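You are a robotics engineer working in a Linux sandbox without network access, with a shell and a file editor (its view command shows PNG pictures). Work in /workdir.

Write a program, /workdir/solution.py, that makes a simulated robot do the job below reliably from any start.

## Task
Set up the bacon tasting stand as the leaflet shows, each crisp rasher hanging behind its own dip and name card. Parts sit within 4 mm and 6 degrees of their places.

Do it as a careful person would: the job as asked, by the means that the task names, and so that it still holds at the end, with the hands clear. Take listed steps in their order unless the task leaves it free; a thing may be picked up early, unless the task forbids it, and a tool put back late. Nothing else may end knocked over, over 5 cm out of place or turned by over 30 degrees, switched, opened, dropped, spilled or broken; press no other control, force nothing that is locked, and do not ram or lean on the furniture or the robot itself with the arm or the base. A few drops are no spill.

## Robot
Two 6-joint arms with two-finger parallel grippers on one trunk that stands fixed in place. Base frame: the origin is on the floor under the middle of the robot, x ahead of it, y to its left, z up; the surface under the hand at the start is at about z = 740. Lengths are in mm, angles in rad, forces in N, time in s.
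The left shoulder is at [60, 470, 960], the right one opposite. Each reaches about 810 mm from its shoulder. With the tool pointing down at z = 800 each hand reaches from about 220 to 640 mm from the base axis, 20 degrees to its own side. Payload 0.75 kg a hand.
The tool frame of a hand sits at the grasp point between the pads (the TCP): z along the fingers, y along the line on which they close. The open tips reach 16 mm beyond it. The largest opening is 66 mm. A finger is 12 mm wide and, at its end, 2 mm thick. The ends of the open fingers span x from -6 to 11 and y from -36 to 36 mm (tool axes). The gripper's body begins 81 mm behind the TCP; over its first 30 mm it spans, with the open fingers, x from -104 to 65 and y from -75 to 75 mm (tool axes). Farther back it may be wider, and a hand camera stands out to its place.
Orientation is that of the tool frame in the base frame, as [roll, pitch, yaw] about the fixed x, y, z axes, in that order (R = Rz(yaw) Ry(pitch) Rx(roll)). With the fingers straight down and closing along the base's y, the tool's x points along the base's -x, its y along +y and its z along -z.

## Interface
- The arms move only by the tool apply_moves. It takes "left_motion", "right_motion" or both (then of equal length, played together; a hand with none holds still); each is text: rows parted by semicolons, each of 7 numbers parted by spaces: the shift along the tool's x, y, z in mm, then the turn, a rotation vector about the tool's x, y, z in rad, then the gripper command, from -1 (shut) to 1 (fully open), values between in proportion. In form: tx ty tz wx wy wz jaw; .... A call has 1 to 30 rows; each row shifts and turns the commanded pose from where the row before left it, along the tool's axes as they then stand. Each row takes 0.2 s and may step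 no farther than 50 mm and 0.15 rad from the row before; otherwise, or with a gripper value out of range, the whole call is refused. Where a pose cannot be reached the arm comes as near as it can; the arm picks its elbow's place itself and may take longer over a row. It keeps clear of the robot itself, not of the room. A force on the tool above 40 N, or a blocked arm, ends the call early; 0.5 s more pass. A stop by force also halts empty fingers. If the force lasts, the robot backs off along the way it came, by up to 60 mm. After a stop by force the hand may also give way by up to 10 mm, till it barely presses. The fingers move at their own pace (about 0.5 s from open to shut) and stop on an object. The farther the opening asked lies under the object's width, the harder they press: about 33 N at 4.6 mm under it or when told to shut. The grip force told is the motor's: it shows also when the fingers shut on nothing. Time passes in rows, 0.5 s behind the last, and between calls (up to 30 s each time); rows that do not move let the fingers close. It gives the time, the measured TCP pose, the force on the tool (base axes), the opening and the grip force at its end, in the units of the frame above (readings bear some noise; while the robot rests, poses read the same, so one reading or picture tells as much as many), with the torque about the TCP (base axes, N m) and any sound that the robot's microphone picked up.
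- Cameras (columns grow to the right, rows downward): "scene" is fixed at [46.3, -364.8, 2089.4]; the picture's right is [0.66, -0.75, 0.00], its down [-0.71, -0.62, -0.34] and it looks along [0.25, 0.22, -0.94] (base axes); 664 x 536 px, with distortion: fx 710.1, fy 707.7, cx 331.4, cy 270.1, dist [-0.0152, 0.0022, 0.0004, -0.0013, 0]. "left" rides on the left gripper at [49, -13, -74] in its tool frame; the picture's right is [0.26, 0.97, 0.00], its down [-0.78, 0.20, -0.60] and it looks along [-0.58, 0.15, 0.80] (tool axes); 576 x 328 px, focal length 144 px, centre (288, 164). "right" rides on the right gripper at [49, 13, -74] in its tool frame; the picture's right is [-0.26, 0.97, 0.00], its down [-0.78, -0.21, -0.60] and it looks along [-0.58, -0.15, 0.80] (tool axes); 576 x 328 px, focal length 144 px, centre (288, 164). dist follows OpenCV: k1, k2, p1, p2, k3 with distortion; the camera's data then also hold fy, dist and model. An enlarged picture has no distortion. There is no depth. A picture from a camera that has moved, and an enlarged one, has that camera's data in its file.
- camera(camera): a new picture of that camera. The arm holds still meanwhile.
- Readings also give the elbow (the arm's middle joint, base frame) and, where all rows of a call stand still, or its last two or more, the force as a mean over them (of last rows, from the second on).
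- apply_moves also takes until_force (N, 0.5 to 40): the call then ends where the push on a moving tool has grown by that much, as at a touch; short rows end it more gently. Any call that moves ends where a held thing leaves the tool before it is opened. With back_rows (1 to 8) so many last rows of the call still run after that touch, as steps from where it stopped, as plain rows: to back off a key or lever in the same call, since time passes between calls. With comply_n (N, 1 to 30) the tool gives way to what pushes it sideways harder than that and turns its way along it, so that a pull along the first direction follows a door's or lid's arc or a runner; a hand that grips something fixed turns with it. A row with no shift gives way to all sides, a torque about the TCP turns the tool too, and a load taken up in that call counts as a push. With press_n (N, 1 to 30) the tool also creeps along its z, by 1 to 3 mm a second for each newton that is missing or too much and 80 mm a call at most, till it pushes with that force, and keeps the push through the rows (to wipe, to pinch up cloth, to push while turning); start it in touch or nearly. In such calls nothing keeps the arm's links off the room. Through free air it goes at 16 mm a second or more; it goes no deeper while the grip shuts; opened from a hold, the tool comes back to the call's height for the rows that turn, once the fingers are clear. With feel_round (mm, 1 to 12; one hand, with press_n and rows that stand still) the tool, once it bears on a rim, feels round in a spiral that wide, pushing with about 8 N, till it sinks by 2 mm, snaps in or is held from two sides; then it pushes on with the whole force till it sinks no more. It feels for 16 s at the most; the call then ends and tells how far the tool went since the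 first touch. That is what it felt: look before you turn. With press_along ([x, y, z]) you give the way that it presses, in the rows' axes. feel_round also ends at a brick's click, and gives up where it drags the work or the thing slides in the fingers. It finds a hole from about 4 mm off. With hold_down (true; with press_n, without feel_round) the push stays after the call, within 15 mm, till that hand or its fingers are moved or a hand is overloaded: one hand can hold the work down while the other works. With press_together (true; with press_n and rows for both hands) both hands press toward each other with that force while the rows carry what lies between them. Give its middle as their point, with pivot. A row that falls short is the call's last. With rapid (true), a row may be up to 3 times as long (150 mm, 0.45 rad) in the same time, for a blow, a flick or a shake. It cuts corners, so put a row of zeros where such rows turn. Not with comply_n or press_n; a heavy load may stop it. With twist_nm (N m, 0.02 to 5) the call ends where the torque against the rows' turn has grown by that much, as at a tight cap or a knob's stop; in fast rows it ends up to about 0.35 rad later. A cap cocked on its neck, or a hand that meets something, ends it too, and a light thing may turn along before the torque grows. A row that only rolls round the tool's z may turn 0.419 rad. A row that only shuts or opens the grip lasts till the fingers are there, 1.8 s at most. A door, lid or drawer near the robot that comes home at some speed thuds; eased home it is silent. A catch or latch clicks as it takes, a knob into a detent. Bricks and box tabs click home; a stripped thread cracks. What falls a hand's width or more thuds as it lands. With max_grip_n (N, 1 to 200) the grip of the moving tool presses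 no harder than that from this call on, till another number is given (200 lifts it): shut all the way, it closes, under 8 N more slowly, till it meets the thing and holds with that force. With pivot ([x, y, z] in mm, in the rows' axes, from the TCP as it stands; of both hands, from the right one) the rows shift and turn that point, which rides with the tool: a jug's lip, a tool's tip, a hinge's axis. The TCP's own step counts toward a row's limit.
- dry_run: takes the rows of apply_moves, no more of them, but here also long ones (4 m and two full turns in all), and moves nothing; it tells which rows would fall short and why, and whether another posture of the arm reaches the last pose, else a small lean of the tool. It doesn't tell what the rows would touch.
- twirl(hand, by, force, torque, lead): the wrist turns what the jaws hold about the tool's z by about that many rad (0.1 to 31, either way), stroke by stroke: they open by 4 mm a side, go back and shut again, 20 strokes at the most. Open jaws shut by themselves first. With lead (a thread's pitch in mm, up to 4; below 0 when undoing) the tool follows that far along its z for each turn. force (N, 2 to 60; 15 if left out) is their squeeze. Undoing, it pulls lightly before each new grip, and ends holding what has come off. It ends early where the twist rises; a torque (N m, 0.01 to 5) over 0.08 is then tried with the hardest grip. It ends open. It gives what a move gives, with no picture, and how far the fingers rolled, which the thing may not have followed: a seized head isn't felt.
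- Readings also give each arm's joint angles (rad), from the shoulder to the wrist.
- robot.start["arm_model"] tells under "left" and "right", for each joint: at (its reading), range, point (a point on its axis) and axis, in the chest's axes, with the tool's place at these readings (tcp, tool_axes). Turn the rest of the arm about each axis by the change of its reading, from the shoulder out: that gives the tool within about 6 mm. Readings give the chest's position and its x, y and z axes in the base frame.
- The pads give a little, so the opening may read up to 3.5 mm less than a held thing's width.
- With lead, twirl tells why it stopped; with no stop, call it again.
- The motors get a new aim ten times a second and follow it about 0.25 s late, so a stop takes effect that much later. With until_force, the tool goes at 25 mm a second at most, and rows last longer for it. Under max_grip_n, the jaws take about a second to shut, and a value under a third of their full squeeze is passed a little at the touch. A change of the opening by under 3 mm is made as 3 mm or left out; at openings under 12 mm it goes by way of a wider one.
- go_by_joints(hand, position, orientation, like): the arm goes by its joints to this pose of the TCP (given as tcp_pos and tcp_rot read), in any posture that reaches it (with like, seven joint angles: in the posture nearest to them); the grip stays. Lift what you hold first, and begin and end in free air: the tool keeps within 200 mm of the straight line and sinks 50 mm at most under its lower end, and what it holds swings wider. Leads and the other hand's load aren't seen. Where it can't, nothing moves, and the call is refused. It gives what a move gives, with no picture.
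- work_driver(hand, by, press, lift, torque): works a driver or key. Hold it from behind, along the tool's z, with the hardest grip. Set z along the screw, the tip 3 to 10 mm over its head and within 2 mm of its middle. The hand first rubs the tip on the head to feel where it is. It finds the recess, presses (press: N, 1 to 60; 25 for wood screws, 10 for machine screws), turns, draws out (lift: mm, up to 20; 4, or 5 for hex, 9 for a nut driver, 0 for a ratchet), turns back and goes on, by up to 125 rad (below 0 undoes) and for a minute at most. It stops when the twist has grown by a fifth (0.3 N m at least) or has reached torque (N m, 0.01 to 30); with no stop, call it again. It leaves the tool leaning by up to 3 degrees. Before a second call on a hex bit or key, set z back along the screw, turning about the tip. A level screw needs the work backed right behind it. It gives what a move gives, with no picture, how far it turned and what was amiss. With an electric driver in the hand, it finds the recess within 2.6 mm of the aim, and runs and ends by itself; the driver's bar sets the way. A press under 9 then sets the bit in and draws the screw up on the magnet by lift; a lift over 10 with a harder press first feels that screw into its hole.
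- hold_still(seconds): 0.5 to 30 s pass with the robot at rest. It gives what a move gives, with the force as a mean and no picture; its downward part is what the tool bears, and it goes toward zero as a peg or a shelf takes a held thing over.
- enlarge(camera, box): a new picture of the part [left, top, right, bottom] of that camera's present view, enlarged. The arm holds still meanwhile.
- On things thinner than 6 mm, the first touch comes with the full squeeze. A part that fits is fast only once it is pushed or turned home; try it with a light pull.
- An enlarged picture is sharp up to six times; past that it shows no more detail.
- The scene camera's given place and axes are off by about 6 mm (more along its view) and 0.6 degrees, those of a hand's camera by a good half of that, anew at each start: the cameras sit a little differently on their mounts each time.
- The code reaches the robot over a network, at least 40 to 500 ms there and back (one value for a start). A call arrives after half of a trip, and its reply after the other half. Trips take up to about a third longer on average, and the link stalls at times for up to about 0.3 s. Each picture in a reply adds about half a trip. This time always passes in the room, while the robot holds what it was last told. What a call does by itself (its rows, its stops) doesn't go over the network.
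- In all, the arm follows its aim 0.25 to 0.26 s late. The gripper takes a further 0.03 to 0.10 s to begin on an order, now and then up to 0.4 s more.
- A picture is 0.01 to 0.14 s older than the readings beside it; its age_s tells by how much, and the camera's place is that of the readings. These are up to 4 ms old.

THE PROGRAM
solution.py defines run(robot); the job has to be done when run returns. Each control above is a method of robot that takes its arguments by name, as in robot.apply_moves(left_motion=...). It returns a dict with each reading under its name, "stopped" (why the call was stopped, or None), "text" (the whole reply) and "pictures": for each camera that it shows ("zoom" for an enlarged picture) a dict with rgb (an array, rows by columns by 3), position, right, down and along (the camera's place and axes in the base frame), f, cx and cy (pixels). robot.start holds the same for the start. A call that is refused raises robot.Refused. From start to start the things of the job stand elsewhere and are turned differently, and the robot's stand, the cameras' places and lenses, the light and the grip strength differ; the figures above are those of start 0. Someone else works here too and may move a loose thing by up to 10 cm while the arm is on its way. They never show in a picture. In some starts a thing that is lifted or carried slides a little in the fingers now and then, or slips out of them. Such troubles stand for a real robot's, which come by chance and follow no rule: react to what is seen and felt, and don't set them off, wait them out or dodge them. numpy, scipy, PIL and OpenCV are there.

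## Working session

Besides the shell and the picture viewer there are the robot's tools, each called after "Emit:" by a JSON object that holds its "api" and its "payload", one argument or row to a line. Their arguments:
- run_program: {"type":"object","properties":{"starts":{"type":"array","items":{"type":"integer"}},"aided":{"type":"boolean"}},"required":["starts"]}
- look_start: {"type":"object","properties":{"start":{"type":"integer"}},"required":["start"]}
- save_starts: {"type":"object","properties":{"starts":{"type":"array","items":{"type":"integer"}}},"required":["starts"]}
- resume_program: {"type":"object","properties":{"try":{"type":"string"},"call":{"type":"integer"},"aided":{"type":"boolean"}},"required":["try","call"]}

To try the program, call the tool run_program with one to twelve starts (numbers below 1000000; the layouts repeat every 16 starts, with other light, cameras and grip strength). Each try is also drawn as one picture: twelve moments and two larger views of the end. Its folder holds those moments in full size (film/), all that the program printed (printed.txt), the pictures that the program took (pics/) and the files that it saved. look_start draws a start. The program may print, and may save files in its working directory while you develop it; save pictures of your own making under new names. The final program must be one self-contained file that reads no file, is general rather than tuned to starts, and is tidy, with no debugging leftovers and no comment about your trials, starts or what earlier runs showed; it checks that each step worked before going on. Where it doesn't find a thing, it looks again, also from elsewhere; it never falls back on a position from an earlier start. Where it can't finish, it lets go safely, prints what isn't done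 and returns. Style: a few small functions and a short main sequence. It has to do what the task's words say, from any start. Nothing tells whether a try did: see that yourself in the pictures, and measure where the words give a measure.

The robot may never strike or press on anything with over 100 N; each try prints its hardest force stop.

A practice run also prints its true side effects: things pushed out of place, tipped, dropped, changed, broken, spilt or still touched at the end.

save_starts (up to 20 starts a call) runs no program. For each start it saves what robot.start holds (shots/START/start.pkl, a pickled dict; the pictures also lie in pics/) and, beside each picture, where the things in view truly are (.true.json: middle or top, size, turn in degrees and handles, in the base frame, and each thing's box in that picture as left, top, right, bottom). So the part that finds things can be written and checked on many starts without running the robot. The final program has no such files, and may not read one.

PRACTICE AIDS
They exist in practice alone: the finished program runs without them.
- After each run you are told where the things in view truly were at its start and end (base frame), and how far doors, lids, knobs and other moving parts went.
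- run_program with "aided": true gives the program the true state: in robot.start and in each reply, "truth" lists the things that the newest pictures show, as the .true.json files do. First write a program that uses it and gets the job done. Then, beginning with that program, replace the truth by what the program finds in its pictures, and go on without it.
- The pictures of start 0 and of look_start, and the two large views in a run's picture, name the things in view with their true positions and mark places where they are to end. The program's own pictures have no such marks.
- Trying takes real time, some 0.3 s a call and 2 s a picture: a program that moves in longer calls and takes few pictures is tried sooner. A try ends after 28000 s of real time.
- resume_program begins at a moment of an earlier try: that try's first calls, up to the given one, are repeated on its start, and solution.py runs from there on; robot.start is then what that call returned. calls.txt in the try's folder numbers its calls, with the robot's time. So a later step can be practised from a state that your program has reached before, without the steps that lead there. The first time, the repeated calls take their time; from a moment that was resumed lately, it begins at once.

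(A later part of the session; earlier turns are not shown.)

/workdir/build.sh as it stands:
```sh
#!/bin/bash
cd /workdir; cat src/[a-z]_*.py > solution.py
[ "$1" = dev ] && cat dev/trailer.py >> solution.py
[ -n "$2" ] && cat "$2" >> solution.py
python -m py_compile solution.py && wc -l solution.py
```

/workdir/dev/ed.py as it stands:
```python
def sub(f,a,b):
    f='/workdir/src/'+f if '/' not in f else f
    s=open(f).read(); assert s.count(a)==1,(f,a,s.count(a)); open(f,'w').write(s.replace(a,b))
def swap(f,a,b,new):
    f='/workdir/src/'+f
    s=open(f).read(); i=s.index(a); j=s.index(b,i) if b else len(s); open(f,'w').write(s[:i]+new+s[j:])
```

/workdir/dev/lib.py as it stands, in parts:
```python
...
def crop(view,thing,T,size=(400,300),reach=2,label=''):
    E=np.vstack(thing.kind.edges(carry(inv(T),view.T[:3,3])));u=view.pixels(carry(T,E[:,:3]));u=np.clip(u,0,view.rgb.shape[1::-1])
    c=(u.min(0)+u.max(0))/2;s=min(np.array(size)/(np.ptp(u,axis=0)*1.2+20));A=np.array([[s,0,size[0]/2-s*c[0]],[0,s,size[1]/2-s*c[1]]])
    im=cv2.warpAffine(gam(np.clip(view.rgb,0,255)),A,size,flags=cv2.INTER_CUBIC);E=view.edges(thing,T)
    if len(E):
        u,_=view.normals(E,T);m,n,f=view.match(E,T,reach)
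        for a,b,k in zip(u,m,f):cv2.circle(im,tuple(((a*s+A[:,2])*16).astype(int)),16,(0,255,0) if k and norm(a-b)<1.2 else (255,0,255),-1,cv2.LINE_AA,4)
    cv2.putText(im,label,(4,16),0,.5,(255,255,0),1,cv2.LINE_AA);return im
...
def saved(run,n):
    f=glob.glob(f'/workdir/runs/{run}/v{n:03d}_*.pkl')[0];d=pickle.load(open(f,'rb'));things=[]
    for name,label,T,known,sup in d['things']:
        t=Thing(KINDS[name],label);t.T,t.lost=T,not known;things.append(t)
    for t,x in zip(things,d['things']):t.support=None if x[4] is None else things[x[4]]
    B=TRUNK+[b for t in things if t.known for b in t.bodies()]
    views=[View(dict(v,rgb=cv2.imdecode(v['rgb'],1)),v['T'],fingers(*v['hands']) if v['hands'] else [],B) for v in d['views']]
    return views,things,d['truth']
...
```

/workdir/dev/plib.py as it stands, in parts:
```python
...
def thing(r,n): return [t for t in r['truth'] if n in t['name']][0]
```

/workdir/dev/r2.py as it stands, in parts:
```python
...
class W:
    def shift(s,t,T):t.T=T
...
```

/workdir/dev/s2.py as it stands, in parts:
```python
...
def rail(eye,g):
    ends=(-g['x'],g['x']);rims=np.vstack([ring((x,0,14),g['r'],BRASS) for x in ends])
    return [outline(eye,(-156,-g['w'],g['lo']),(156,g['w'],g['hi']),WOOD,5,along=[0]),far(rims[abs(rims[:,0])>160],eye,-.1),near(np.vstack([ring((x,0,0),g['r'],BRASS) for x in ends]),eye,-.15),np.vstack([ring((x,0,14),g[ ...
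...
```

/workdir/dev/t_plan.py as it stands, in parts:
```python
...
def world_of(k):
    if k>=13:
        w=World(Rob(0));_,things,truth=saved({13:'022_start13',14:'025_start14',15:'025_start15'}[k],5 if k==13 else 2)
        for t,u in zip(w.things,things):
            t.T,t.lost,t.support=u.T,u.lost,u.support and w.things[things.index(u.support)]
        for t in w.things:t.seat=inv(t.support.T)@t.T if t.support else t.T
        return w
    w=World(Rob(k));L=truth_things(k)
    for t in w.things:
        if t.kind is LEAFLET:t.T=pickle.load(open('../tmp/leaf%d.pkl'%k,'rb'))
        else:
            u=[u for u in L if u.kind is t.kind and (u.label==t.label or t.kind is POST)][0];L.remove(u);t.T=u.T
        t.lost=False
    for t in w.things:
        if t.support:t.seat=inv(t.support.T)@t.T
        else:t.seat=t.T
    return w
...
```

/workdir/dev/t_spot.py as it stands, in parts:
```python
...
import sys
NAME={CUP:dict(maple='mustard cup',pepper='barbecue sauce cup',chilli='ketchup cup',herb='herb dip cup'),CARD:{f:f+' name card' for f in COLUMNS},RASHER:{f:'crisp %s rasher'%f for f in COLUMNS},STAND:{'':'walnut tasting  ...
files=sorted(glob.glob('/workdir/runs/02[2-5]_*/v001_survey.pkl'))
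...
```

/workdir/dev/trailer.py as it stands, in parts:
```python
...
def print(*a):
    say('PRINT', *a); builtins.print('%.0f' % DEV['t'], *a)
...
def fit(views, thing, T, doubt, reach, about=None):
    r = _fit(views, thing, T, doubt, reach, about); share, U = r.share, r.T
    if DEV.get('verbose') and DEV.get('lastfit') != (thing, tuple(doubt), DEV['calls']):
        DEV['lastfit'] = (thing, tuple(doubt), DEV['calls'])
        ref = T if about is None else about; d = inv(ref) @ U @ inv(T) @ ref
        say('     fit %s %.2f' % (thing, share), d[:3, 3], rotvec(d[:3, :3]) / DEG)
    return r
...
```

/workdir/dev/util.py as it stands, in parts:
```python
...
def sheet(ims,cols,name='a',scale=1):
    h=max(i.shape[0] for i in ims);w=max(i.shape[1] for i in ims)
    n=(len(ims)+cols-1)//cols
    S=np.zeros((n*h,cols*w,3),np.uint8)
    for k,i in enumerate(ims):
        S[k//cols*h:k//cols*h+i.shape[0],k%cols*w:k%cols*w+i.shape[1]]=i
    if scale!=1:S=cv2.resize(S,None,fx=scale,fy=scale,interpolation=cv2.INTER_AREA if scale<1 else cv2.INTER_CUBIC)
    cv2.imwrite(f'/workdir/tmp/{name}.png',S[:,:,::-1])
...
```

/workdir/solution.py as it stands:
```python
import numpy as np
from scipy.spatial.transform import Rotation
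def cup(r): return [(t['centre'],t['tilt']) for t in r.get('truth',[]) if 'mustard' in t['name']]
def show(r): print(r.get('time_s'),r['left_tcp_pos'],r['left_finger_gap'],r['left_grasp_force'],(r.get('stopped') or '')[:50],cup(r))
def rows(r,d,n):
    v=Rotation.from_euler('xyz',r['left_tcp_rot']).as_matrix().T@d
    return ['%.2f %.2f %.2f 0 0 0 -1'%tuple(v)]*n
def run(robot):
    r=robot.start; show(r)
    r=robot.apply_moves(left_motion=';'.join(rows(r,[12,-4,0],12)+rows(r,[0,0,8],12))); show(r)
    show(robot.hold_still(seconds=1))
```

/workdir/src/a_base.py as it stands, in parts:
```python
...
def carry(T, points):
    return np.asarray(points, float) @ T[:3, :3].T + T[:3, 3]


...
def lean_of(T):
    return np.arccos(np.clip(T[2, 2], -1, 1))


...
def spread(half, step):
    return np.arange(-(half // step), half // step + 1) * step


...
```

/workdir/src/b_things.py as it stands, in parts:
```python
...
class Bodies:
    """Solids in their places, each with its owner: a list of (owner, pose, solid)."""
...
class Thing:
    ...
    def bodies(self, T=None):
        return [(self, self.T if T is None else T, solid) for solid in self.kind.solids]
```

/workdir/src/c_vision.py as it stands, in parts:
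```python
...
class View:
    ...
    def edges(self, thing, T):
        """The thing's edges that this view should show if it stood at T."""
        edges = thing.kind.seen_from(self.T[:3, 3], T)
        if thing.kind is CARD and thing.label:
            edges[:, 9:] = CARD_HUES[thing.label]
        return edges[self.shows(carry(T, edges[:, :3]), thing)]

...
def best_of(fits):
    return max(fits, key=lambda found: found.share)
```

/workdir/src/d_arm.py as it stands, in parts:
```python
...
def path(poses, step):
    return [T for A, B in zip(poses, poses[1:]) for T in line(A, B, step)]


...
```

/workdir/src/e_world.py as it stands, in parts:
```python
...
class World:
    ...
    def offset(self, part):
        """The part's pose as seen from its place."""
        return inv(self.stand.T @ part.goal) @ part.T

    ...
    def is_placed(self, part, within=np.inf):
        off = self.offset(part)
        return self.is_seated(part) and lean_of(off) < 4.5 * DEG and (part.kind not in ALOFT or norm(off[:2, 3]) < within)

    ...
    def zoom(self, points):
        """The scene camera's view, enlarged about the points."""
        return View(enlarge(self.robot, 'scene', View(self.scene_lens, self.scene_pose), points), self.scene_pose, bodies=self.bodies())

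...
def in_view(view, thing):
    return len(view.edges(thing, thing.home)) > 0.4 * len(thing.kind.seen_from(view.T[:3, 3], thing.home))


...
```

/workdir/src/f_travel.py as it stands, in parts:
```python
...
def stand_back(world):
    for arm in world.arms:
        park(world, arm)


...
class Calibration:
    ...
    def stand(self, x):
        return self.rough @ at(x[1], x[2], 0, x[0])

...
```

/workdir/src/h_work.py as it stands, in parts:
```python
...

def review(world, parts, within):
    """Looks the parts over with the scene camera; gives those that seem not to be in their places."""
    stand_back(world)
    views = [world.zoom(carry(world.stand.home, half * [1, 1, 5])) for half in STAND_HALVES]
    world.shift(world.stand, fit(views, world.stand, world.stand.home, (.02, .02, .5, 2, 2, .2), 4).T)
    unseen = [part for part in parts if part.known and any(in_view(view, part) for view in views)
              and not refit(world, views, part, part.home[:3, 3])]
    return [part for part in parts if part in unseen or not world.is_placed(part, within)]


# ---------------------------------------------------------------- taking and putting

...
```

```bash
cd /workdir/dev; cat > k7.py <<'E'
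from lib import *
import os
ims=[]
for f in sorted(glob.glob('/workdir/runs/02[3-9]*/v*_review.pkl')):
    run=f.split('/')[-2];n=int(os.path.basename(f)[1:4]);views,things,truth=saved(run,n);S=things[0];out=''
    for t in things:
        if t.kind is CARD and t.support is S:
            home=S.T@at(COLUMNS[t.label],SLOT_Y,BOARD);t.T=home
            for v in views:v.bodies=Bodies(TRUNK+[b for u in things if u.known for b in u.bodies()])
            a=fit(views,t,home,t.slack,3);b=best_of(fit(views,t,home@s,t.slack,3) for s in CARD.strays)
            d=lambda T:'%.0f,%.0f/%.0f'%(*(inv(home)@T)[:2,3],lean_of(inv(home)@T)/DEG)
            tr=[x for x in truth if x['name']==t.label+' name card'][0]
            out+=' | %s %.2f %s %.2f %s t%d'%(t.label[:2],a.share,d(a.T),b.share,d(b.T),tr['tilt'])
            if run=='025_start14' and n==59:ims+=[crop(max(views,key=lambda v:len(v.edges(t,home))),t,x.T,(400,300)) for x in (a,b)]
    if out:print(run[2:],n,out)
sheet(ims,4)
E
python k7.py
```

```text
3_start2 36  | ma 0.79 -1,-0/0 0.81 3,-5/8 t0 | pe 0.84 1,0/0 0.91 2,-5/8 t0 | ch 0.89 -1,-1/0 0.93 2,-5/8 t0 | he 0.78 -1,-0/1 0.82 -1,5/7 t0
3_start2 46  | ma 0.79 -1,-0/0 0.82 3,-5/8 t0 | pe 0.84 1,0/0 0.91 2,-5/8 t0 | ch 0.89 -1,-1/0 0.93 2,-5/8 t0 | he 0.78 -1,-0/1 0.84 -1,5/7 t0
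3_start2 50  | ma 0.79 -1,-0/0 0.82 3,-5/8 t0 | pe 0.84 1,-0/0 0.93 1,-5/8 t0 | ch 0.88 -1,-1/0 0.93 2,-5/8 t0 | he 0.78 -1,-0/0 0.85 -1,5/7 t0
5_start14 34  | ma 0.78 -1,-0/1 0.88 3,-5/7 t0 | pe 0.81 0,-0/1 0.95 2,-5/7 t0 | ch 0.96 -1,-0/1 0.96 -1,-1/2 t0 | he 0.91 0,-0/2 0.90 0,-1/3 t0
5_start14 37  | ma 0.77 -1,-0/2 0.89 3,-5/7 t0 | pe 0.81 -0,-0/1 0.95 2,-5/7 t0 | ch 0.96 -1,-0/1 0.96 -1,-1/2 t0 | he 0.89 0,-0/2 0.90 1,4/4 t0
5_start14 39  | ma 0.79 -1,-0/2 0.89 3,-5/7 t0 | pe 0.80 0,-0/1 0.96 2,-5/7 t0 | ch 0.96 -1,-0/1 0.96 -1,-1/2 t0 | he 0.90 0,-0/2 0.90 1,4/4 t0
5_start14 50  | ma 0.79 -1,-0/2 0.89 3,-5/7 t0 | pe 0.79 0,-0/1 0.95 2,-5/7 t0 | ch 0.96 -1,-0/1 0.96 -1,4/3 t0 | he 0.90 0,-0/2 0.90 1,4/4 t0
5_start14 52  | ma 0.78 -1,-0/2 0.89 3,-5/7 t0 | pe 0.80 0,-0/1 0.95 2,-5/7 t0 | ch 0.96 -1,-0/1 0.96 -1,-1/2 t0 | he 0.89 0,-0/2 0.90 0,-1/3 t0
5_start14 54  | ma 0.77 -1,-0/2 0.89 3,-5/7 t0 | pe 0.81 -0,-0/1 0.96 2,-5/7 t0 | ch 0.96 -1,-0/1 0.96 -1,-1/2 t0 | he 0.89 0,-0/2 0.90 1,4/4 t0
5_start14 59  | ma 0.79 -1,-0/2 0.89 3,-5/7 t0 | pe 0.79 -0,-0/1 0.95 2,-5/7 t0 | ch 0.94 -1,-0/1 0.96 -1,4/3 t0 | he 0.90 0,-0/2 0.90 1,4/4 t0
5_start14 61  | ma 0.78 -1,-0/2 0.89 3,-5/7 t0 | pe 0.80 -0,-0/1 0.95 2,-5/7 t0 | ch 0.94 -1,-0/1 0.96 -1,4/3 t0 | he 0.90 0,-0/2 0.90 0,-1/3 t0
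5_start14 63  | ma 0.77 -1,-0/2 0.90 3,-5/7 t0 | pe 0.80 -0,-0/1 0.95 2,-5/7 t0 | ch 0.95 -1,-0/1 0.96 -1,4/3 t0 | he 0.90 0,-0/2 0.90 1,4/4 t0
5_start14 77  | ma 0.78 -1,-0/2 0.88 3,-5/7 t0 | pe 0.80 0,-0/0 0.95 2,-5/7 t0 | ch 0.95 -1,-0/1 0.96 -1,4/3 t0 | he 0.90 0,-0/2 0.90 0,-1/3 t0
5_start14 86  | ma 0.75 -1,-0/2 0.89 3,-5/7 t0 | pe 0.81 -0,-0/1 0.95 2,-5/7 t0 | ch 0.94 -1,-0/1 0.96 -1,4/3 t0 | he 0.90 0,-0/2 0.89 0,-1/3 t0
5_start14 89  | ma 0.79 -1,-0/2 0.90 3,-5/7 t0 | pe 0.80 -0,-0/0 0.95 2,-5/7 t0 | ch 0.95 -1,-0/1 0.96 -1,4/3 t0 | he 0.90 0,-0/2 0.90 0,-1/3 t0
5_start15 34  | ma 0.84 1,-0/2 0.92 1,-1/2 t0 | pe 0.95 1,-0/2 0.96 2,5/9 t0 | ch 0.90 1,-0/0 0.96 3,4/5 t0 | he 0.86 1,0/0 0.88 1,-0/1 t0
5_start15 41  | ma 0.69 1,-0/2 0.92 0,6/7 t0 | pe 0.94 1,-0/2 0.96 2,5/9 t0 | ch 0.91 1,-0/0 0.96 3,4/5 t0 | he 0.85 1,0/0 0.85 1,-0/1 t0
5_start15 45  | ma 0.92 1,-0/2 0.92 0,6/7 t0 | pe 0.93 1,-0/2 0.96 2,5/9 t0 | ch 0.89 1,-0/0 0.96 3,4/5 t0 | he 0.86 1,0/0 0.86 1,-0/1 t0
5_start15 47  | ma 0.74 1,-0/1 0.90 1,-1/2 t0 | pe 0.92 1,-0/2 0.96 2,5/9 t0 | ch 0.92 1,-0/0 0.96 3,4/5 t0 | he 0.86 1,0/0 0.88 1,-0/1 t0
5_start15 60  | ma 0.82 1,-0/2 0.92 0,6/7 t0 | pe 0.93 1,-0/2 0.96 2,5/9 t0 | ch 0.91 1,-0/0 0.96 3,4/5 t0 | he 0.85 1,0/0 0.88 1,-0/1 t0
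5_start15 65  | ma 0.88 1,-0/2 0.92 0,6/7 t0 | pe 0.92 1,-0/2 0.96 2,5/9 t0 | ch 0.91 1,-0/0 0.96 3,4/5 t0 | he 0.85 1,0/0 0.86 1,-0/1 t0
5_start2 19  | ma 0.57 3,2/4 0.78 1,-5/8 t0
```

View /workdir/tmp/a.png

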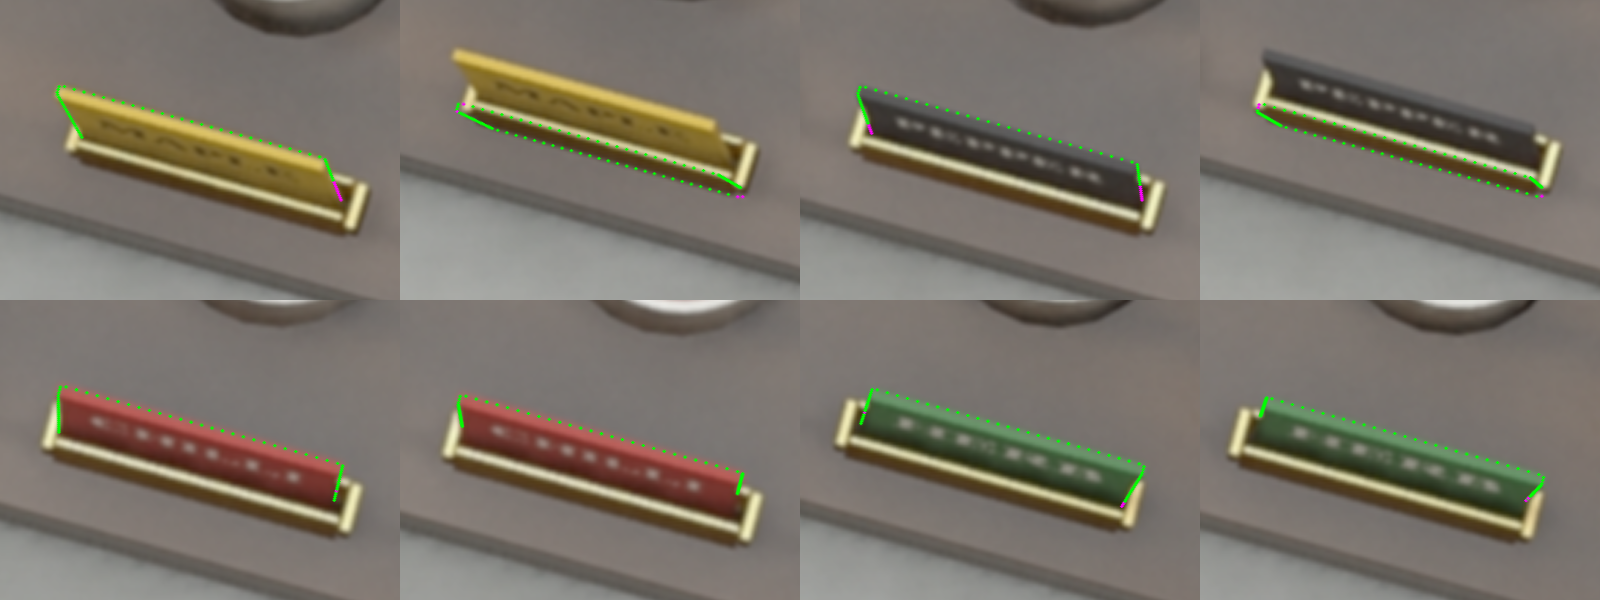

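```bash
cd /workdir/dev; cat > k7.py <<'E'
from lib import *
import os
res={}
for f in sorted(glob.glob('/workdir/runs/02[3-9]*/v*_review.pkl')):
    run=f.split('/')[-2];n=int(os.path.basename(f)[1:4]);views,things,truth=saved(run,n);S=things[0];out=''
    homes={}
    for t in things[5:]:
        k=t.kind
        g={CUP:lambda:at(COLUMNS[t.label],WELL_Y,WELL_Z),CARD:lambda:at(COLUMNS[t.label],SLOT_Y,BOARD),RASHER:lambda:at(COLUMNS[t.label],SOCKET_Y,HANGING_Z),RAIL:lambda:at(0,SOCKET_Y,RAIL_Z),POST:lambda:at(SOCKETS[t.label=='second'],SOCKET_Y,SOCKET_Z)}[k]()
        homes[t]=S.T@g
        if t.support is S:t.T=homes[t]
    for v in views:v.bodies=Bodies(TRUNK+[b for u in things if u.known for b in u.bodies()])
    for t,home in homes.items():
        there=t.support is S and not(run=='025_start2' and t.kind is CARD)
        a=best_of(fit(views,t,home@at(x),t.kind.slack,2) for x in (spread(9,3) if t.kind is RASHER else [0]))
        res.setdefault((t.kind.name,t.label,there),[]).append(a.share)
for k in sorted(res):print(k,len(res[k]),np.percentile(res[k],[0,10,50,90,100]))
E
python k7.py
```

```text
('card', 'chilli', False) 5 [0.11 0.12 0.15 0.65 0.76]
('card', 'chilli', True) 21 [0.87 0.89 0.95 0.96 0.96]
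('card', 'herb', False) 5 [0.06 0.06 0.74 0.74 0.74]
('card', 'herb', True) 21 [0.78 0.78 0.89 0.91 0.91]
('card', 'maple', False) 5 [0.08 0.25 0.52 0.65 0.72]
('card', 'maple', True) 21 [0.68 0.68 0.78 0.82 0.93]
('card', 'pepper', False) 5 [0.19 0.2  0.48 0.5  0.5 ]
('card', 'pepper', True) 21 [0.8  0.8  0.81 0.94 0.95]
('cup', 'chilli', True) 26 [0.91 0.93 0.96 0.96 0.96]
('cup', 'herb', True) 26 [0.88 0.89 0.93 0.96 0.96]
('cup', 'maple', True) 26 [0.9  0.9  0.93 0.93 0.93]
('cup', 'pepper', True) 26 [0.9  0.93 0.96 0.96 0.96]
('post', 'first', False) 10 [0.04 0.04 0.06 0.13 0.13]
('post', 'first', True) 16 [0.19 0.2  0.42 0.63 0.7 ]
('post', 'second', False) 10 [0.04 0.04 0.05 0.1  0.12]
('post', 'second', True) 16 [0.25 0.26 0.39 0.67 0.67]
('rail', '', False) 15 [0.   0.01 0.04 0.05 0.06]
('rail', '', True) 11 [0.92 0.92 0.96 0.97 0.97]
('rasher', 'chilli', False) 21 [0.   0.   0.02 0.23 0.25]
('rasher', 'chilli', True) 5 [0.63 0.64 0.65 0.82 0.82]
('rasher', 'herb', False) 21 [0.   0.   0.02 0.22 0.25]
('rasher', 'herb', True) 5 [0.62 0.64 0.66 0.71 0.71]
('rasher', 'maple', False) 21 [0.   0.   0.04 0.24 0.24]
('rasher', 'maple', True) 5 [0.53 0.56 0.61 0.64 0.64]
('rasher', 'pepper', False) 21 [0.02 0.02 0.02 0.23 0.26]
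('rasher', 'pepper', True) 5 [0.54 0.62 0.75 0.77 0.77]
```

```bash
cd /workdir/dev && python - <<'E'
from ed import *
swap('h_work.py','def review(','# ---------------------------------------------------------------- taking','''def seems_there(views, part):
    """Renews a part's pose from afar; a rasher may hang anywhere near its seat on the rail."""
    found = best_of(fit(views, part, part.home @ at(x), part.slack, 2) for x in spread(9 * (part.kind is RASHER), 3))
    seen = found.share > {POST: 0.16, RASHER: 0.4}.get(part.kind, 0.62)
    part.T = found.T if seen else part.home
    return seen


def review(world, parts, within):
    """Looks the parts over with the scene camera; gives those that seem not to be in their places.
    The rail is held by its pins, so a small shift of it is the camera's error at that height."""
    stand_back(world)
    views = [world.zoom(carry(world.stand.home, half * [1, 1, 5])) for half in STAND_HALVES]
    world.shift(world.stand, fit(views, world.stand, world.stand.home, (.02, .02, .5, 2, 2, .2), 4).T)
    unseen = [part for part in parts if part.known and any(in_view(view, part) for view in views) and not seems_there(views, part)]
    error = world.offset(world.rail)[:3, 3]
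    for part in parts if norm(error) < 2.5 else []:
        part.T = at(*-world.stand.T[:3, :3] @ error * (part.kind in ALOFT)) @ part.T
    return [part for part in parts if part in unseen or not world.is_placed(part, within)]


''')
E
grep -n "SHIFTED" ../src/*.py; cd ..; ./build.sh dev
```

```text
../src/b_things.py:191:SHIFTED = [at(x, y) for x, y in grid((-6, 0, 6), (-4, 0, 4))]
../src/b_things.py:255:            slack=(1, .2, .6, 2, 2, .5), strays=SHIFTED, width=9.2, opening=36, depth=21, lift=36,
../src/b_things.py:260:              slack=(1.2, .5, 1.5, 2.5, 1.2, .6), strays=SHIFTED, proof=.3, width=19.5, opening=42, force=8, lift=98, lookout=50,
1607 solution.py
```

Emit:
{"api": "run_program", "payload": {
  "starts": [8,10,0,2],
  "aided": true
}}

```text
start 8: the program ran to its end; ended at 0 s after 0 calls; force stops 0; side effects: none; picture: runs/029_start8/film.png
truly, at the start (base frame, mm): walnut tasting stand middle [523.0, -165.0, 758.0], turned 105.0 degrees; brass post middle [308.0, 160.0, 829.0], turned -86.0 degrees; brass post middle [311.0, 106.0, 829.0], turned -86.0 degrees; bacon rail middle [309.0, -210.0, 747.0], turned -78.0 degrees; crisp maple rasher middle [545.0, -489.0, 815.0], turned -5.0 degrees; mustard cup middle [482.0, 290.0, 758.0], turned 129.0 degrees; maple name card middle [543.0, 125.0, 774.0], turned -93.0 degrees; crisp pepper rasher middle [422.0, -478.0, 815.0], turned -5.0 degrees; barbecue sauce cup middle [654.0, 101.0, 758.0], turned 157.0 degrees; pepper name card middle [447.0, 130.0, 774.0], turned -93.0 degrees; crisp chilli rasher middle [607.0, -495.0, 815.0], turned -5.0 degrees; ketchup cup middle [336.0, 262.0, 758.0], turned 88.0 degrees; chilli name card middle [495.0, 128.0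, 774.0], turned -93.0 degrees; crisp herb rasher middle [484.0, -484.0, 815.0], turned -5.0 degrees; herb dip cup middle [722.0, 253.0, 758.0], turned 95.0 degrees; herb name card middle [400.0, 132.0, 774.0], turned -93.0 degrees
truly, at the end (base frame, mm): walnut tasting stand middle [523.0, -165.0, 758.0], turned 105.0 degrees; brass post middle [308.0, 160.0, 829.0], turned -86.0 degrees; brass post middle [311.0, 106.0, 829.0], turned -86.0 degrees; bacon rail middle [309.0, -210.0, 747.0], turned -78.0 degrees; crisp maple rasher middle [545.0, -489.0, 815.0], turned -5.0 degrees; mustard cup middle [482.0, 290.0, 758.0], turned 129.0 degrees; maple name card middle [543.0, 125.0, 774.0], turned -93.0 degrees; crisp pepper rasher middle [422.0, -478.0, 815.0], turned -5.0 degrees; barbecue sauce cup middle [654.0, 101.0, 758.0], turned 157.0 degrees; pepper name card middle [447.0, 130.0, 774.0], turned -93.0 degrees; crisp chilli rasher middle [607.0, -495.0, 815.0], turned -5.0 degrees; ketchup cup middle [336.0, 262.0, 758.0], turned 88.0 degrees; chilli name card middle [495.0, 128.0, 774.0], turned -93.0 degrees; crisp herb rasher middle [484.0, -484.0, 815.0], turned -5.0 degrees; herb dip cup middle [722.0, 253.0, 758.0], turned 95.0 degrees; herb name card middle [400.0, 132.0, 774.0], turned -93.0 degrees
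0 ^^^
  File "solution.py", line 983, in clear_view
    stand_back(world)
    ~~~~~~~~~~^^^^^^^
  File "solution.py", line 979, in stand_back
    park(world, arm)
    ~~~~^^^^^^^^^^^^
  File "solution.py", line 967, in park
    arm.follow(route(world, arm, arm.parked))
               ~~~~~^^^^^^^^^^^^^^^^^^^^^^^^
  File "solution.py", line 960, in route
    low, edge = min(start[2, 3], goal[2, 3]) - 30, world.front() + 10
                                                   ~~~~~~~~~~~^^
  File "solution.py", line 775, in front
    return min(carry(thing.T, thing.kind.corners)[:, 0].min() for thing in self.things if thing.known and not thing.support)
ValueError: min() iterable argument is empty

start 10: the program ran to its end; ended at 0 s after 0 calls; force stops 0; side effects: none; picture: runs/029_start10/film.png
truly, at the start (base frame, mm): walnut tasting stand middle [488.0, -69.0, 758.0], turned -88.0 degrees; brass post middle [362.0, 243.0, 829.0], turned -83.0 degrees; brass post middle [368.0, 189.0, 829.0], turned -83.0 degrees; bacon rail middle [336.0, -130.0, 747.0], turned -88.0 degrees; crisp maple rasher middle [611.0, -419.0, 815.0], turned -8.0 degrees; mustard cup middle [452.0, 319.0, 758.0], turned -40.0 degrees; maple name card middle [599.0, 178.0, 774.0], turned -92.0 degrees; crisp pepper rasher middle [488.0, -401.0, 815.0], turned -8.0 degrees; barbecue sauce cup middle [656.0, -136.0, 758.0], turned -6.0 degrees; pepper name card middle [503.0, 182.0, 774.0], turned -92.0 degrees; crisp chilli rasher middle [672.0, -428.0, 815.0], turned -8.0 degrees; ketchup cup middle [561.0, 288.0, 758.0], turned 43.0 degrees; chilli name card middle [551.0, 180.0, 774.0], turned -92.0 degrees; crisp herb rasher middle [549.0, -410.0, 815.0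], turned -8.0 degrees; herb dip cup middle [663.0, 250.0, 758.0], turned -15.0 degrees; herb name card middle [455.0, 184.0, 774.0], turned -92.0 degrees
truly, at the end (base frame, mm): walnut tasting stand middle [488.0, -69.0, 758.0], turned -88.0 degrees; brass post middle [362.0, 243.0, 829.0], turned -83.0 degrees; brass post middle [368.0, 189.0, 829.0], turned -83.0 degrees; bacon rail middle [336.0, -130.0, 747.0], turned -88.0 degrees; crisp maple rasher middle [611.0, -419.0, 815.0], turned -8.0 degrees; mustard cup middle [452.0, 319.0, 758.0], turned -40.0 degrees; maple name card middle [599.0, 178.0, 774.0], turned -92.0 degrees; crisp pepper rasher middle [488.0, -401.0, 815.0], turned -8.0 degrees; barbecue sauce cup middle [656.0, -136.0, 758.0], turned -6.0 degrees; pepper name card middle [503.0, 182.0, 774.0], turned -92.0 degrees; crisp chilli rasher middle [672.0, -428.0, 815.0], turned -8.0 degrees; ketchup cup middle [561.0, 288.0, 758.0], turned 43.0 degrees; chilli name card middle [551.0, 180.0, 774.0], turned -92.0 degrees; crisp herb rasher middle [549.0, -410.0, 815.0], turned -8.0 degrees; herb dip cup middle [663.0, 250.0, 758.0], turned -15.0 degrees; herb name card middle [455.0, 184.0, 774.0], turned -92.0 degrees
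0 ^^^
  File "solution.py", line 983, in clear_view
    stand_back(world)
    ~~~~~~~~~~^^^^^^^
  File "solution.py", line 979, in stand_back
    park(world, arm)
    ~~~~^^^^^^^^^^^^
  File "solution.py", line 967, in park
    arm.follow(route(world, arm, arm.parked))
               ~~~~~^^^^^^^^^^^^^^^^^^^^^^^^
  File "solution.py", line 960, in route
    low, edge = min(start[2, 3], goal[2, 3]) - 30, world.front() + 10
                                                   ~~~~~~~~~~~^^
  File "solution.py", line 775, in front
    return min(carry(thing.T, thing.kind.corners)[:, 0].min() for thing in self.things if thing.known and not thing.support)
ValueError: min() iterable argument is empty

start 0: the program ran to its end; ended at 0 s after 0 calls; force stops 0; side effects: none; picture: runs/029_start0/film.png
truly, at the start (base frame, mm): walnut tasting stand middle [418.0, -85.0, 758.0], turned -86.0 degrees; brass post middle [254.0, 251.0, 829.0], turned -85.0 degrees; brass post middle [258.0, 198.0, 829.0], turned -85.0 degrees; bacon rail middle [256.0, -50.0, 747.0], turned 96.0 degrees; crisp maple rasher middle [397.0, -377.0, 815.0], turned 7.0 degrees; mustard cup middle [435.0, 298.0, 758.0], turned 74.0 degrees; maple name card middle [481.0, 194.0, 774.0], turned -82.0 degrees; crisp pepper rasher middle [274.0, -391.0, 815.0], turned 7.0 degrees; barbecue sauce cup middle [358.0, 374.0, 758.0], turned -95.0 degrees; pepper name card middle [386.0, 180.0, 774.0], turned -82.0 degrees; crisp chilli rasher middle [458.0, -370.0, 815.0], turned 7.0 degrees; ketchup cup middle [333.0, 298.0, 758.0], turned 80.0 degrees; chilli name card middle [434.0, 187.0, 774.0], turned -82.0 degrees; crisp herb rasher middle [335.0, -384.0, 815.0], turned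 7.0 degrees; herb dip cup middle [528.0, 303.0, 758.0], turned -90.0 degrees; herb name card middle [339.0, 173.0, 774.0], turned -82.0 degrees
truly, at the end (base frame, mm): walnut tasting stand middle [418.0, -85.0, 758.0], turned -86.0 degrees; brass post middle [254.0, 251.0, 829.0], turned -85.0 degrees; brass post middle [258.0, 198.0, 829.0], turned -85.0 degrees; bacon rail middle [256.0, -50.0, 747.0], turned 96.0 degrees; crisp maple rasher middle [397.0, -377.0, 815.0], turned 7.0 degrees; mustard cup middle [435.0, 298.0, 758.0], turned 74.0 degrees; maple name card middle [481.0, 194.0, 774.0], turned -82.0 degrees; crisp pepper rasher middle [274.0, -391.0, 815.0], turned 7.0 degrees; barbecue sauce cup middle [358.0, 374.0, 758.0], turned -95.0 degrees; pepper name card middle [386.0, 180.0, 774.0], turned -82.0 degrees; crisp chilli rasher middle [458.0, -370.0, 815.0], turned 7.0 degrees; ketchup cup middle [333.0, 298.0, 758.0], turned 80.0 degrees; chilli name card middle [434.0, 187.0, 774.0], turned -82.0 degrees; crisp herb rasher middle [335.0, -384.0, 815.0], turned 7.0 degrees; herb dip cup middle [528.0, 303.0, 758.0], turned -90.0 degrees; herb name card middle [339.0, 173.0, 774.0], turned -82.0 degrees
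0 ^^^
  File "solution.py", line 983, in clear_view
    stand_back(world)
    ~~~~~~~~~~^^^^^^^
  File "solution.py", line 979, in stand_back
    park(world, arm)
    ~~~~^^^^^^^^^^^^
  File "solution.py", line 967, in park
    arm.follow(route(world, arm, arm.parked))
               ~~~~~^^^^^^^^^^^^^^^^^^^^^^^^
  File "solution.py", line 960, in route
    low, edge = min(start[2, 3], goal[2, 3]) - 30, world.front() + 10
                                                   ~~~~~~~~~~~^^
  File "solution.py", line 775, in front
    return min(carry(thing.T, thing.kind.corners)[:, 0].min() for thing in self.things if thing.known and not thing.support)
ValueError: min() iterable argument is empty

start 2: the program ran to its end; ended at 0 s after 0 calls; force stops 0; side effects: none; picture: runs/029_start2/film.png
truly, at the start (base frame, mm): walnut tasting stand middle [449.0, -76.0, 758.0], turned -85.0 degrees; brass post middle [307.0, 260.0, 829.0], turned -108.0 degrees; brass post middle [290.0, 208.0, 829.0], turned -108.0 degrees; bacon rail middle [313.0, -75.0, 747.0], turned -87.0 degrees; crisp maple rasher middle [519.0, -422.0, 815.0], turned 10.0 degrees; mustard cup middle [437.0, 320.0, 758.0], turned 67.0 degrees; maple name card middle [527.0, 207.0, 774.0], turned -89.0 degrees; crisp pepper rasher middle [397.0, -444.0, 815.0], turned 10.0 degrees; barbecue sauce cup middle [644.0, 202.0, 758.0], turned 49.0 degrees; pepper name card middle [431.0, 205.0, 774.0], turned -89.0 degrees; crisp chilli rasher middle [580.0, -411.0, 815.0], turned 10.0 degrees; ketchup cup middle [623.0, 286.0, 758.0], turned -106.0 degrees; chilli name card middle [479.0, 206.0, 774.0], turned -89.0 degrees; crisp herb rasher middle [458.0, -433.0, 815.0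], turned 10.0 degrees; herb dip cup middle [649.0, 119.0, 758.0], turned 53.0 degrees; herb name card middle [383.0, 204.0, 774.0], turned -89.0 degrees
truly, at the end (base frame, mm): walnut tasting stand middle [449.0, -76.0, 758.0], turned -85.0 degrees; brass post middle [307.0, 260.0, 829.0], turned -108.0 degrees; brass post middle [290.0, 208.0, 829.0], turned -108.0 degrees; bacon rail middle [313.0, -75.0, 747.0], turned -87.0 degrees; crisp maple rasher middle [519.0, -422.0, 815.0], turned 10.0 degrees; mustard cup middle [437.0, 320.0, 758.0], turned 67.0 degrees; maple name card middle [527.0, 207.0, 774.0], turned -89.0 degrees; crisp pepper rasher middle [397.0, -444.0, 815.0], turned 10.0 degrees; barbecue sauce cup middle [644.0, 202.0, 758.0], turned 49.0 degrees; pepper name card middle [431.0, 205.0, 774.0], turned -89.0 degrees; crisp chilli rasher middle [580.0, -411.0, 815.0], turned 10.0 degrees; ketchup cup middle [623.0, 286.0, 758.0], turned -106.0 degrees; chilli name card middle [479.0, 206.0, 774.0], turned -89.0 degrees; crisp herb rasher middle [458.0, -433.0, 815.0], turned 10.0 degrees; herb dip cup middle [649.0, 119.0, 758.0], turned 53.0 degrees; herb name card middle [383.0, 204.0, 774.0], turned -89.0 degrees
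0 ^^^
  File "solution.py", line 983, in clear_view
    stand_back(world)
    ~~~~~~~~~~^^^^^^^
  File "solution.py", line 979, in stand_back
    park(world, arm)
    ~~~~^^^^^^^^^^^^
  File "solution.py", line 967, in park
    arm.follow(route(world, arm, arm.parked))
               ~~~~~^^^^^^^^^^^^^^^^^^^^^^^^
  File "solution.py", line 960, in route
    low, edge = min(start[2, 3], goal[2, 3]) - 30, world.front() + 10
                                                   ~~~~~~~~~~~^^
  File "solution.py", line 775, in front
    return min(carry(thing.T, thing.kind.corners)[:, 0].min() for thing in self.things if thing.known and not thing.support)
ValueError: min() iterable argument is empty
```

```bash
cd /workdir/dev && python - <<'E'
from ed import *
sub('e_world.py',"        return min(carry(thing.T, thing.kind.corners)[:, 0].min() for thing in self.things if thing.known and not thing.support)",
"        standing = [thing for thing in self.things if thing.known and not thing.support]\n        return min((carry(thing.T, thing.kind.corners)[:, 0].min() for thing in standing), default=0)")
E
cd ..; ./build.sh dev
```

```text
1608 solution.py
```

Emit:
{"api": "run_program", "payload": {
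  "starts": [8,10,0,2],
  "aided": true
}}

```text
start 8: the program ran to its end; ended at 1871 s after 781 calls; force stops 0; side effects: none; picture: runs/030_start8/film.png
truly, at the start (base frame, mm): walnut tasting stand middle [523.0, -165.0, 758.0], turned 105.0 degrees; brass post middle [308.0, 160.0, 829.0], turned -86.0 degrees; brass post middle [311.0, 106.0, 829.0], turned -86.0 degrees; bacon rail middle [309.0, -210.0, 747.0], turned -78.0 degrees; crisp maple rasher middle [545.0, -489.0, 815.0], turned -5.0 degrees; mustard cup middle [482.0, 290.0, 758.0], turned 129.0 degrees; maple name card middle [543.0, 125.0, 774.0], turned -93.0 degrees; crisp pepper rasher middle [422.0, -478.0, 815.0], turned -5.0 degrees; barbecue sauce cup middle [654.0, 101.0, 758.0], turned 157.0 degrees; pepper name card middle [447.0, 130.0, 774.0], turned -93.0 degrees; crisp chilli rasher middle [607.0, -495.0, 815.0], turned -5.0 degrees; ketchup cup middle [336.0, 262.0, 758.0], turned 88.0 degrees; chilli name card middle [495.0, 128.0, 774.0], turned -93.0 degrees; crisp herb rasher middle [484.0, -484.0, 815.0], turned -5.0 degrees; herb dip cup middle [722.0, 253.0, 758.0], turned 95.0 degrees; herb name card middle [400.0, 132.0, 774.0], turned -93.0 degrees
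truly, at the end (base frame, mm): walnut tasting stand middle [522.0, -164.0, 758.0], turned 105.0 degrees; brass post middle [431.0, -15.0, 833.0], turned -46.0 degrees; brass post middle [517.0, -339.0, 833.0], turned -149.0 degrees; bacon rail middle [474.0, -176.0, 905.0], turned -75.0 degrees; crisp maple rasher middle [506.0, -294.0, 871.0], turned 105.0 degrees; mustard cup middle [565.0, -276.0, 766.0], turned 55.0 degrees; maple name card middle [619.0, -262.0, 784.0], turned -75.0 degrees; crisp pepper rasher middle [485.0, -215.0, 871.0], turned 105.0 degrees; barbecue sauce cup middle [545.0, -199.0, 766.0], turned 157.0 degrees; pepper name card middle [599.0, -186.0, 784.0], turned -75.0 degrees; crisp chilli rasher middle [464.0, -136.0, 871.0], turned 105.0 degrees; ketchup cup middle [525.0, -123.0, 766.0], turned 103.0 degrees; chilli name card middle [578.0, -107.0, 784.0], turned -75.0 degrees; crisp herb rasher middle [444.0, -60.0, 871.0], turned 104.0 degrees; herb dip cup middle [503.0, -44.0, 766.0], turned 79.0 degrees; herb name card middle [557.0, -31.0, 784.0], turned -75.0 degrees
338 the right arm was stopped: stopped in row 7 (right hand): the held thing left the tool; the commanded pose is now the measured one
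1746 adjust the maple rasher
1775 adjust the pepper rasher
1801 adjust the chilli rasher
1831 adjust the herb rasher
1870 the stand is set up

start 10: the program ran to its end; ended at 1093 s after 480 calls; force stops 0; side effects: none; picture: runs/030_start10/film.png
truly, at the start (base frame, mm): walnut tasting stand middle [488.0, -69.0, 758.0], turned -88.0 degrees; brass post middle [362.0, 243.0, 829.0], turned -83.0 degrees; brass post middle [368.0, 189.0, 829.0], turned -83.0 degrees; bacon rail middle [336.0, -130.0, 747.0], turned -88.0 degrees; crisp maple rasher middle [611.0, -419.0, 815.0], turned -8.0 degrees; mustard cup middle [452.0, 319.0, 758.0], turned -40.0 degrees; maple name card middle [599.0, 178.0, 774.0], turned -92.0 degrees; crisp pepper rasher middle [488.0, -401.0, 815.0], turned -8.0 degrees; barbecue sauce cup middle [656.0, -136.0, 758.0], turned -6.0 degrees; pepper name card middle [503.0, 182.0, 774.0], turned -92.0 degrees; crisp chilli rasher middle [672.0, -428.0, 815.0], turned -8.0 degrees; ketchup cup middle [561.0, 288.0, 758.0], turned 43.0 degrees; chilli name card middle [551.0, 180.0, 774.0], turned -92.0 degrees; crisp herb rasher middle [549.0, -410.0, 815.0], turned -8.0 degrees; herb dip cup middle [663.0, 250.0, 758.0], turned -15.0 degrees; herb name card middle [455.0, 184.0, 774.0], turned -92.0 degrees
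truly, at the end (base frame, mm): walnut tasting stand middle [488.0, -69.0, 758.0], turned -88.0 degrees; brass post middle [532.0, 101.0, 833.0], turned -88.0 degrees; brass post middle [367.0, 190.0, 829.0], turned -83.0 degrees; bacon rail middle [336.0, -130.0, 747.0], turned -88.0 degrees; crisp maple rasher middle [611.0, -419.0, 815.0], turned -8.0 degrees; mustard cup middle [472.0, 51.0, 766.0], turned -68.0 degrees; maple name card middle [416.0, 49.0, 784.0], turned -88.0 degrees; crisp pepper rasher middle [488.0, -401.0, 815.0], turned -8.0 degrees; barbecue sauce cup middle [475.0, -29.0, 766.0], turned -3.0 degrees; pepper name card middle [419.0, -33.0, 784.0], turned -88.0 degrees; crisp chilli rasher middle [672.0, -428.0, 815.0], turned -8.0 degrees; ketchup cup middle [479.0, -110.0, 766.0], turned 61.0 degrees; chilli name card middle [422.0, -112.0, 784.0], turned -88.0 degrees; crisp herb rasher middle [549.0, -410.0, 815.0], turned -8.0 degrees; herb dip cup middle [480.0, -190.0, 766.0], turned -13.0 degrees; herb name card middle [425.0, -192.0, 784.0], turned -88.0 degrees
316 the right arm was stopped: stopped in row 6 (right hand): the held thing left the tool; the commanded pose is now the measured one
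440 no hand can bring the pepper cup to its place
922 the stand is not where it was
938 no hand can bring the first post to its place
968 the stand is not where it was
985 no hand can bring the first post to its place
1016 the stand is not where it was
1033 no hand can bring the first post to its place
1064 the stand is not where it was
1080 no hand can bring the first post to its place
1080 gave up on the second post, the first post
1080 not done: the first post, the second post, the rail, the maple rasher, the pepper rasher, the chilli rasher, the herb rasher

start 0: the program ran to its end; ended at 1398 s after 585 calls; force stops 0; side effects: none; picture: runs/030_start0/film.png
truly, at the start (base frame, mm): walnut tasting stand middle [418.0, -85.0, 758.0], turned -86.0 degrees; brass post middle [254.0, 251.0, 829.0], turned -85.0 degrees; brass post middle [258.0, 198.0, 829.0], turned -85.0 degrees; bacon rail middle [256.0, -50.0, 747.0], turned 96.0 degrees; crisp maple rasher middle [397.0, -377.0, 815.0], turned 7.0 degrees; mustard cup middle [435.0, 298.0, 758.0], turned 74.0 degrees; maple name card middle [481.0, 194.0, 774.0], turned -82.0 degrees; crisp pepper rasher middle [274.0, -391.0, 815.0], turned 7.0 degrees; barbecue sauce cup middle [358.0, 374.0, 758.0], turned -95.0 degrees; pepper name card middle [386.0, 180.0, 774.0], turned -82.0 degrees; crisp chilli rasher middle [458.0, -370.0, 815.0], turned 7.0 degrees; ketchup cup middle [333.0, 298.0, 758.0], turned 80.0 degrees; chilli name card middle [434.0, 187.0, 774.0], turned -82.0 degrees; crisp herb rasher middle [335.0, -384.0, 815.0], turned 7.0 degrees; herb dip cup middle [528.0, 303.0, 758.0], turned -90.0 degrees; herb name card middle [339.0, 173.0, 774.0],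 turned -82.0 degrees
truly, at the end (base frame, mm): walnut tasting stand middle [418.0, -85.0, 758.0], turned -86.0 degrees; brass post middle [480.0, -248.0, 833.0], turned -153.0 degrees; brass post middle [454.0, 86.0, 833.0], turned -74.0 degrees; bacon rail middle [468.0, -81.0, 905.0], turned 94.0 degrees; crisp maple rasher middle [458.0, 38.0, 871.0], turned 94.0 degrees; mustard cup middle [398.0, 34.0, 766.0], turned 63.0 degrees; maple name card middle [341.0, 29.0, 784.0], turned -86.0 degrees; crisp pepper rasher middle [465.0, -41.0, 871.0], turned 94.0 degrees; barbecue sauce cup middle [403.0, -47.0, 766.0], turned -180.0 degrees; pepper name card middle [347.0, -49.0, 784.0], turned -86.0 degrees; crisp chilli rasher middle [472.0, -122.0, 871.0], turned 95.0 degrees; ketchup cup middle [410.0, -127.0, 766.0], turned 114.0 degrees; chilli name card middle [354.0, -131.0, 784.0], turned -86.0 degrees; crisp herb rasher middle [477.0, -203.0, 871.0], turned 94.0 degrees; herb dip cup middle [415.0, -205.0, 766.0], turned -70.0 degrees; herb name card middle [360.0, -209.0, 784.0], turned -85.0 degrees
767 the pepper card is not where it was
796 the pepper card is not where it was
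825 adjust the pepper card
1360 adjust the pepper rasher
1397 the stand is set up

start 2: the program ran to its end; ended at 1581 s after 633 calls; force stops 0; side effects: none; picture: runs/030_start2/film.png
truly, at the start (base frame, mm): walnut tasting stand middle [449.0, -76.0, 758.0], turned -85.0 degrees; brass post middle [307.0, 260.0, 829.0], turned -108.0 degrees; brass post middle [290.0, 208.0, 829.0], turned -108.0 degrees; bacon rail middle [313.0, -75.0, 747.0], turned -87.0 degrees; crisp maple rasher middle [519.0, -422.0, 815.0], turned 10.0 degrees; mustard cup middle [437.0, 320.0, 758.0], turned 67.0 degrees; maple name card middle [527.0, 207.0, 774.0], turned -89.0 degrees; crisp pepper rasher middle [397.0, -444.0, 815.0], turned 10.0 degrees; barbecue sauce cup middle [644.0, 202.0, 758.0], turned 49.0 degrees; pepper name card middle [431.0, 205.0, 774.0], turned -89.0 degrees; crisp chilli rasher middle [580.0, -411.0, 815.0], turned 10.0 degrees; ketchup cup middle [623.0, 286.0, 758.0], turned -106.0 degrees; chilli name card middle [479.0, 206.0, 774.0], turned -89.0 degrees; crisp herb rasher middle [458.0, -433.0, 815.0], turned 10.0 degrees; herb dip cup middle [649.0, 119.0, 758.0], turned 53.0 degrees; herb name card middle [383.0, 204.0, 774.0], turned -89.0 degrees
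truly, at the end (base frame, mm): walnut tasting stand middle [449.0, -76.0, 758.0], turned -85.0 degrees; brass post middle [513.0, -240.0, 833.0], turned -145.0 degrees; brass post middle [486.0, 95.0, 833.0], turned -100.0 degrees; bacon rail middle [499.0, -72.0, 905.0], turned -86.0 degrees; crisp maple rasher middle [490.0, 46.0, 871.0], turned 97.0 degrees; mustard cup middle [429.0, 41.0, 766.0], turned 42.0 degrees; maple name card middle [372.0, 37.0, 784.0], turned -85.0 degrees; crisp pepper rasher middle [496.0, -34.0, 871.0], turned 94.0 degrees; barbecue sauce cup middle [434.0, -39.0, 766.0], turned 69.0 degrees; pepper name card middle [379.0, -43.0, 784.0], turned -85.0 degrees; crisp chilli rasher middle [502.0, -112.0, 871.0], turned 95.0 degrees; ketchup cup middle [441.0, -118.0, 766.0], turned -101.0 degrees; chilli name card middle [384.0, -122.0, 784.0], turned -85.0 degrees; crisp herb rasher middle [509.0, -192.0, 871.0], turned 93.0 degrees; herb dip cup middle [448.0, -196.0, 766.0], turned 58.0 degrees; herb name card middle [391.0, -202.0, 784.0], turned -86.0 degrees
1255 adjust the maple rasher
1493 adjust the maple rasher
1580 the stand is set up
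```

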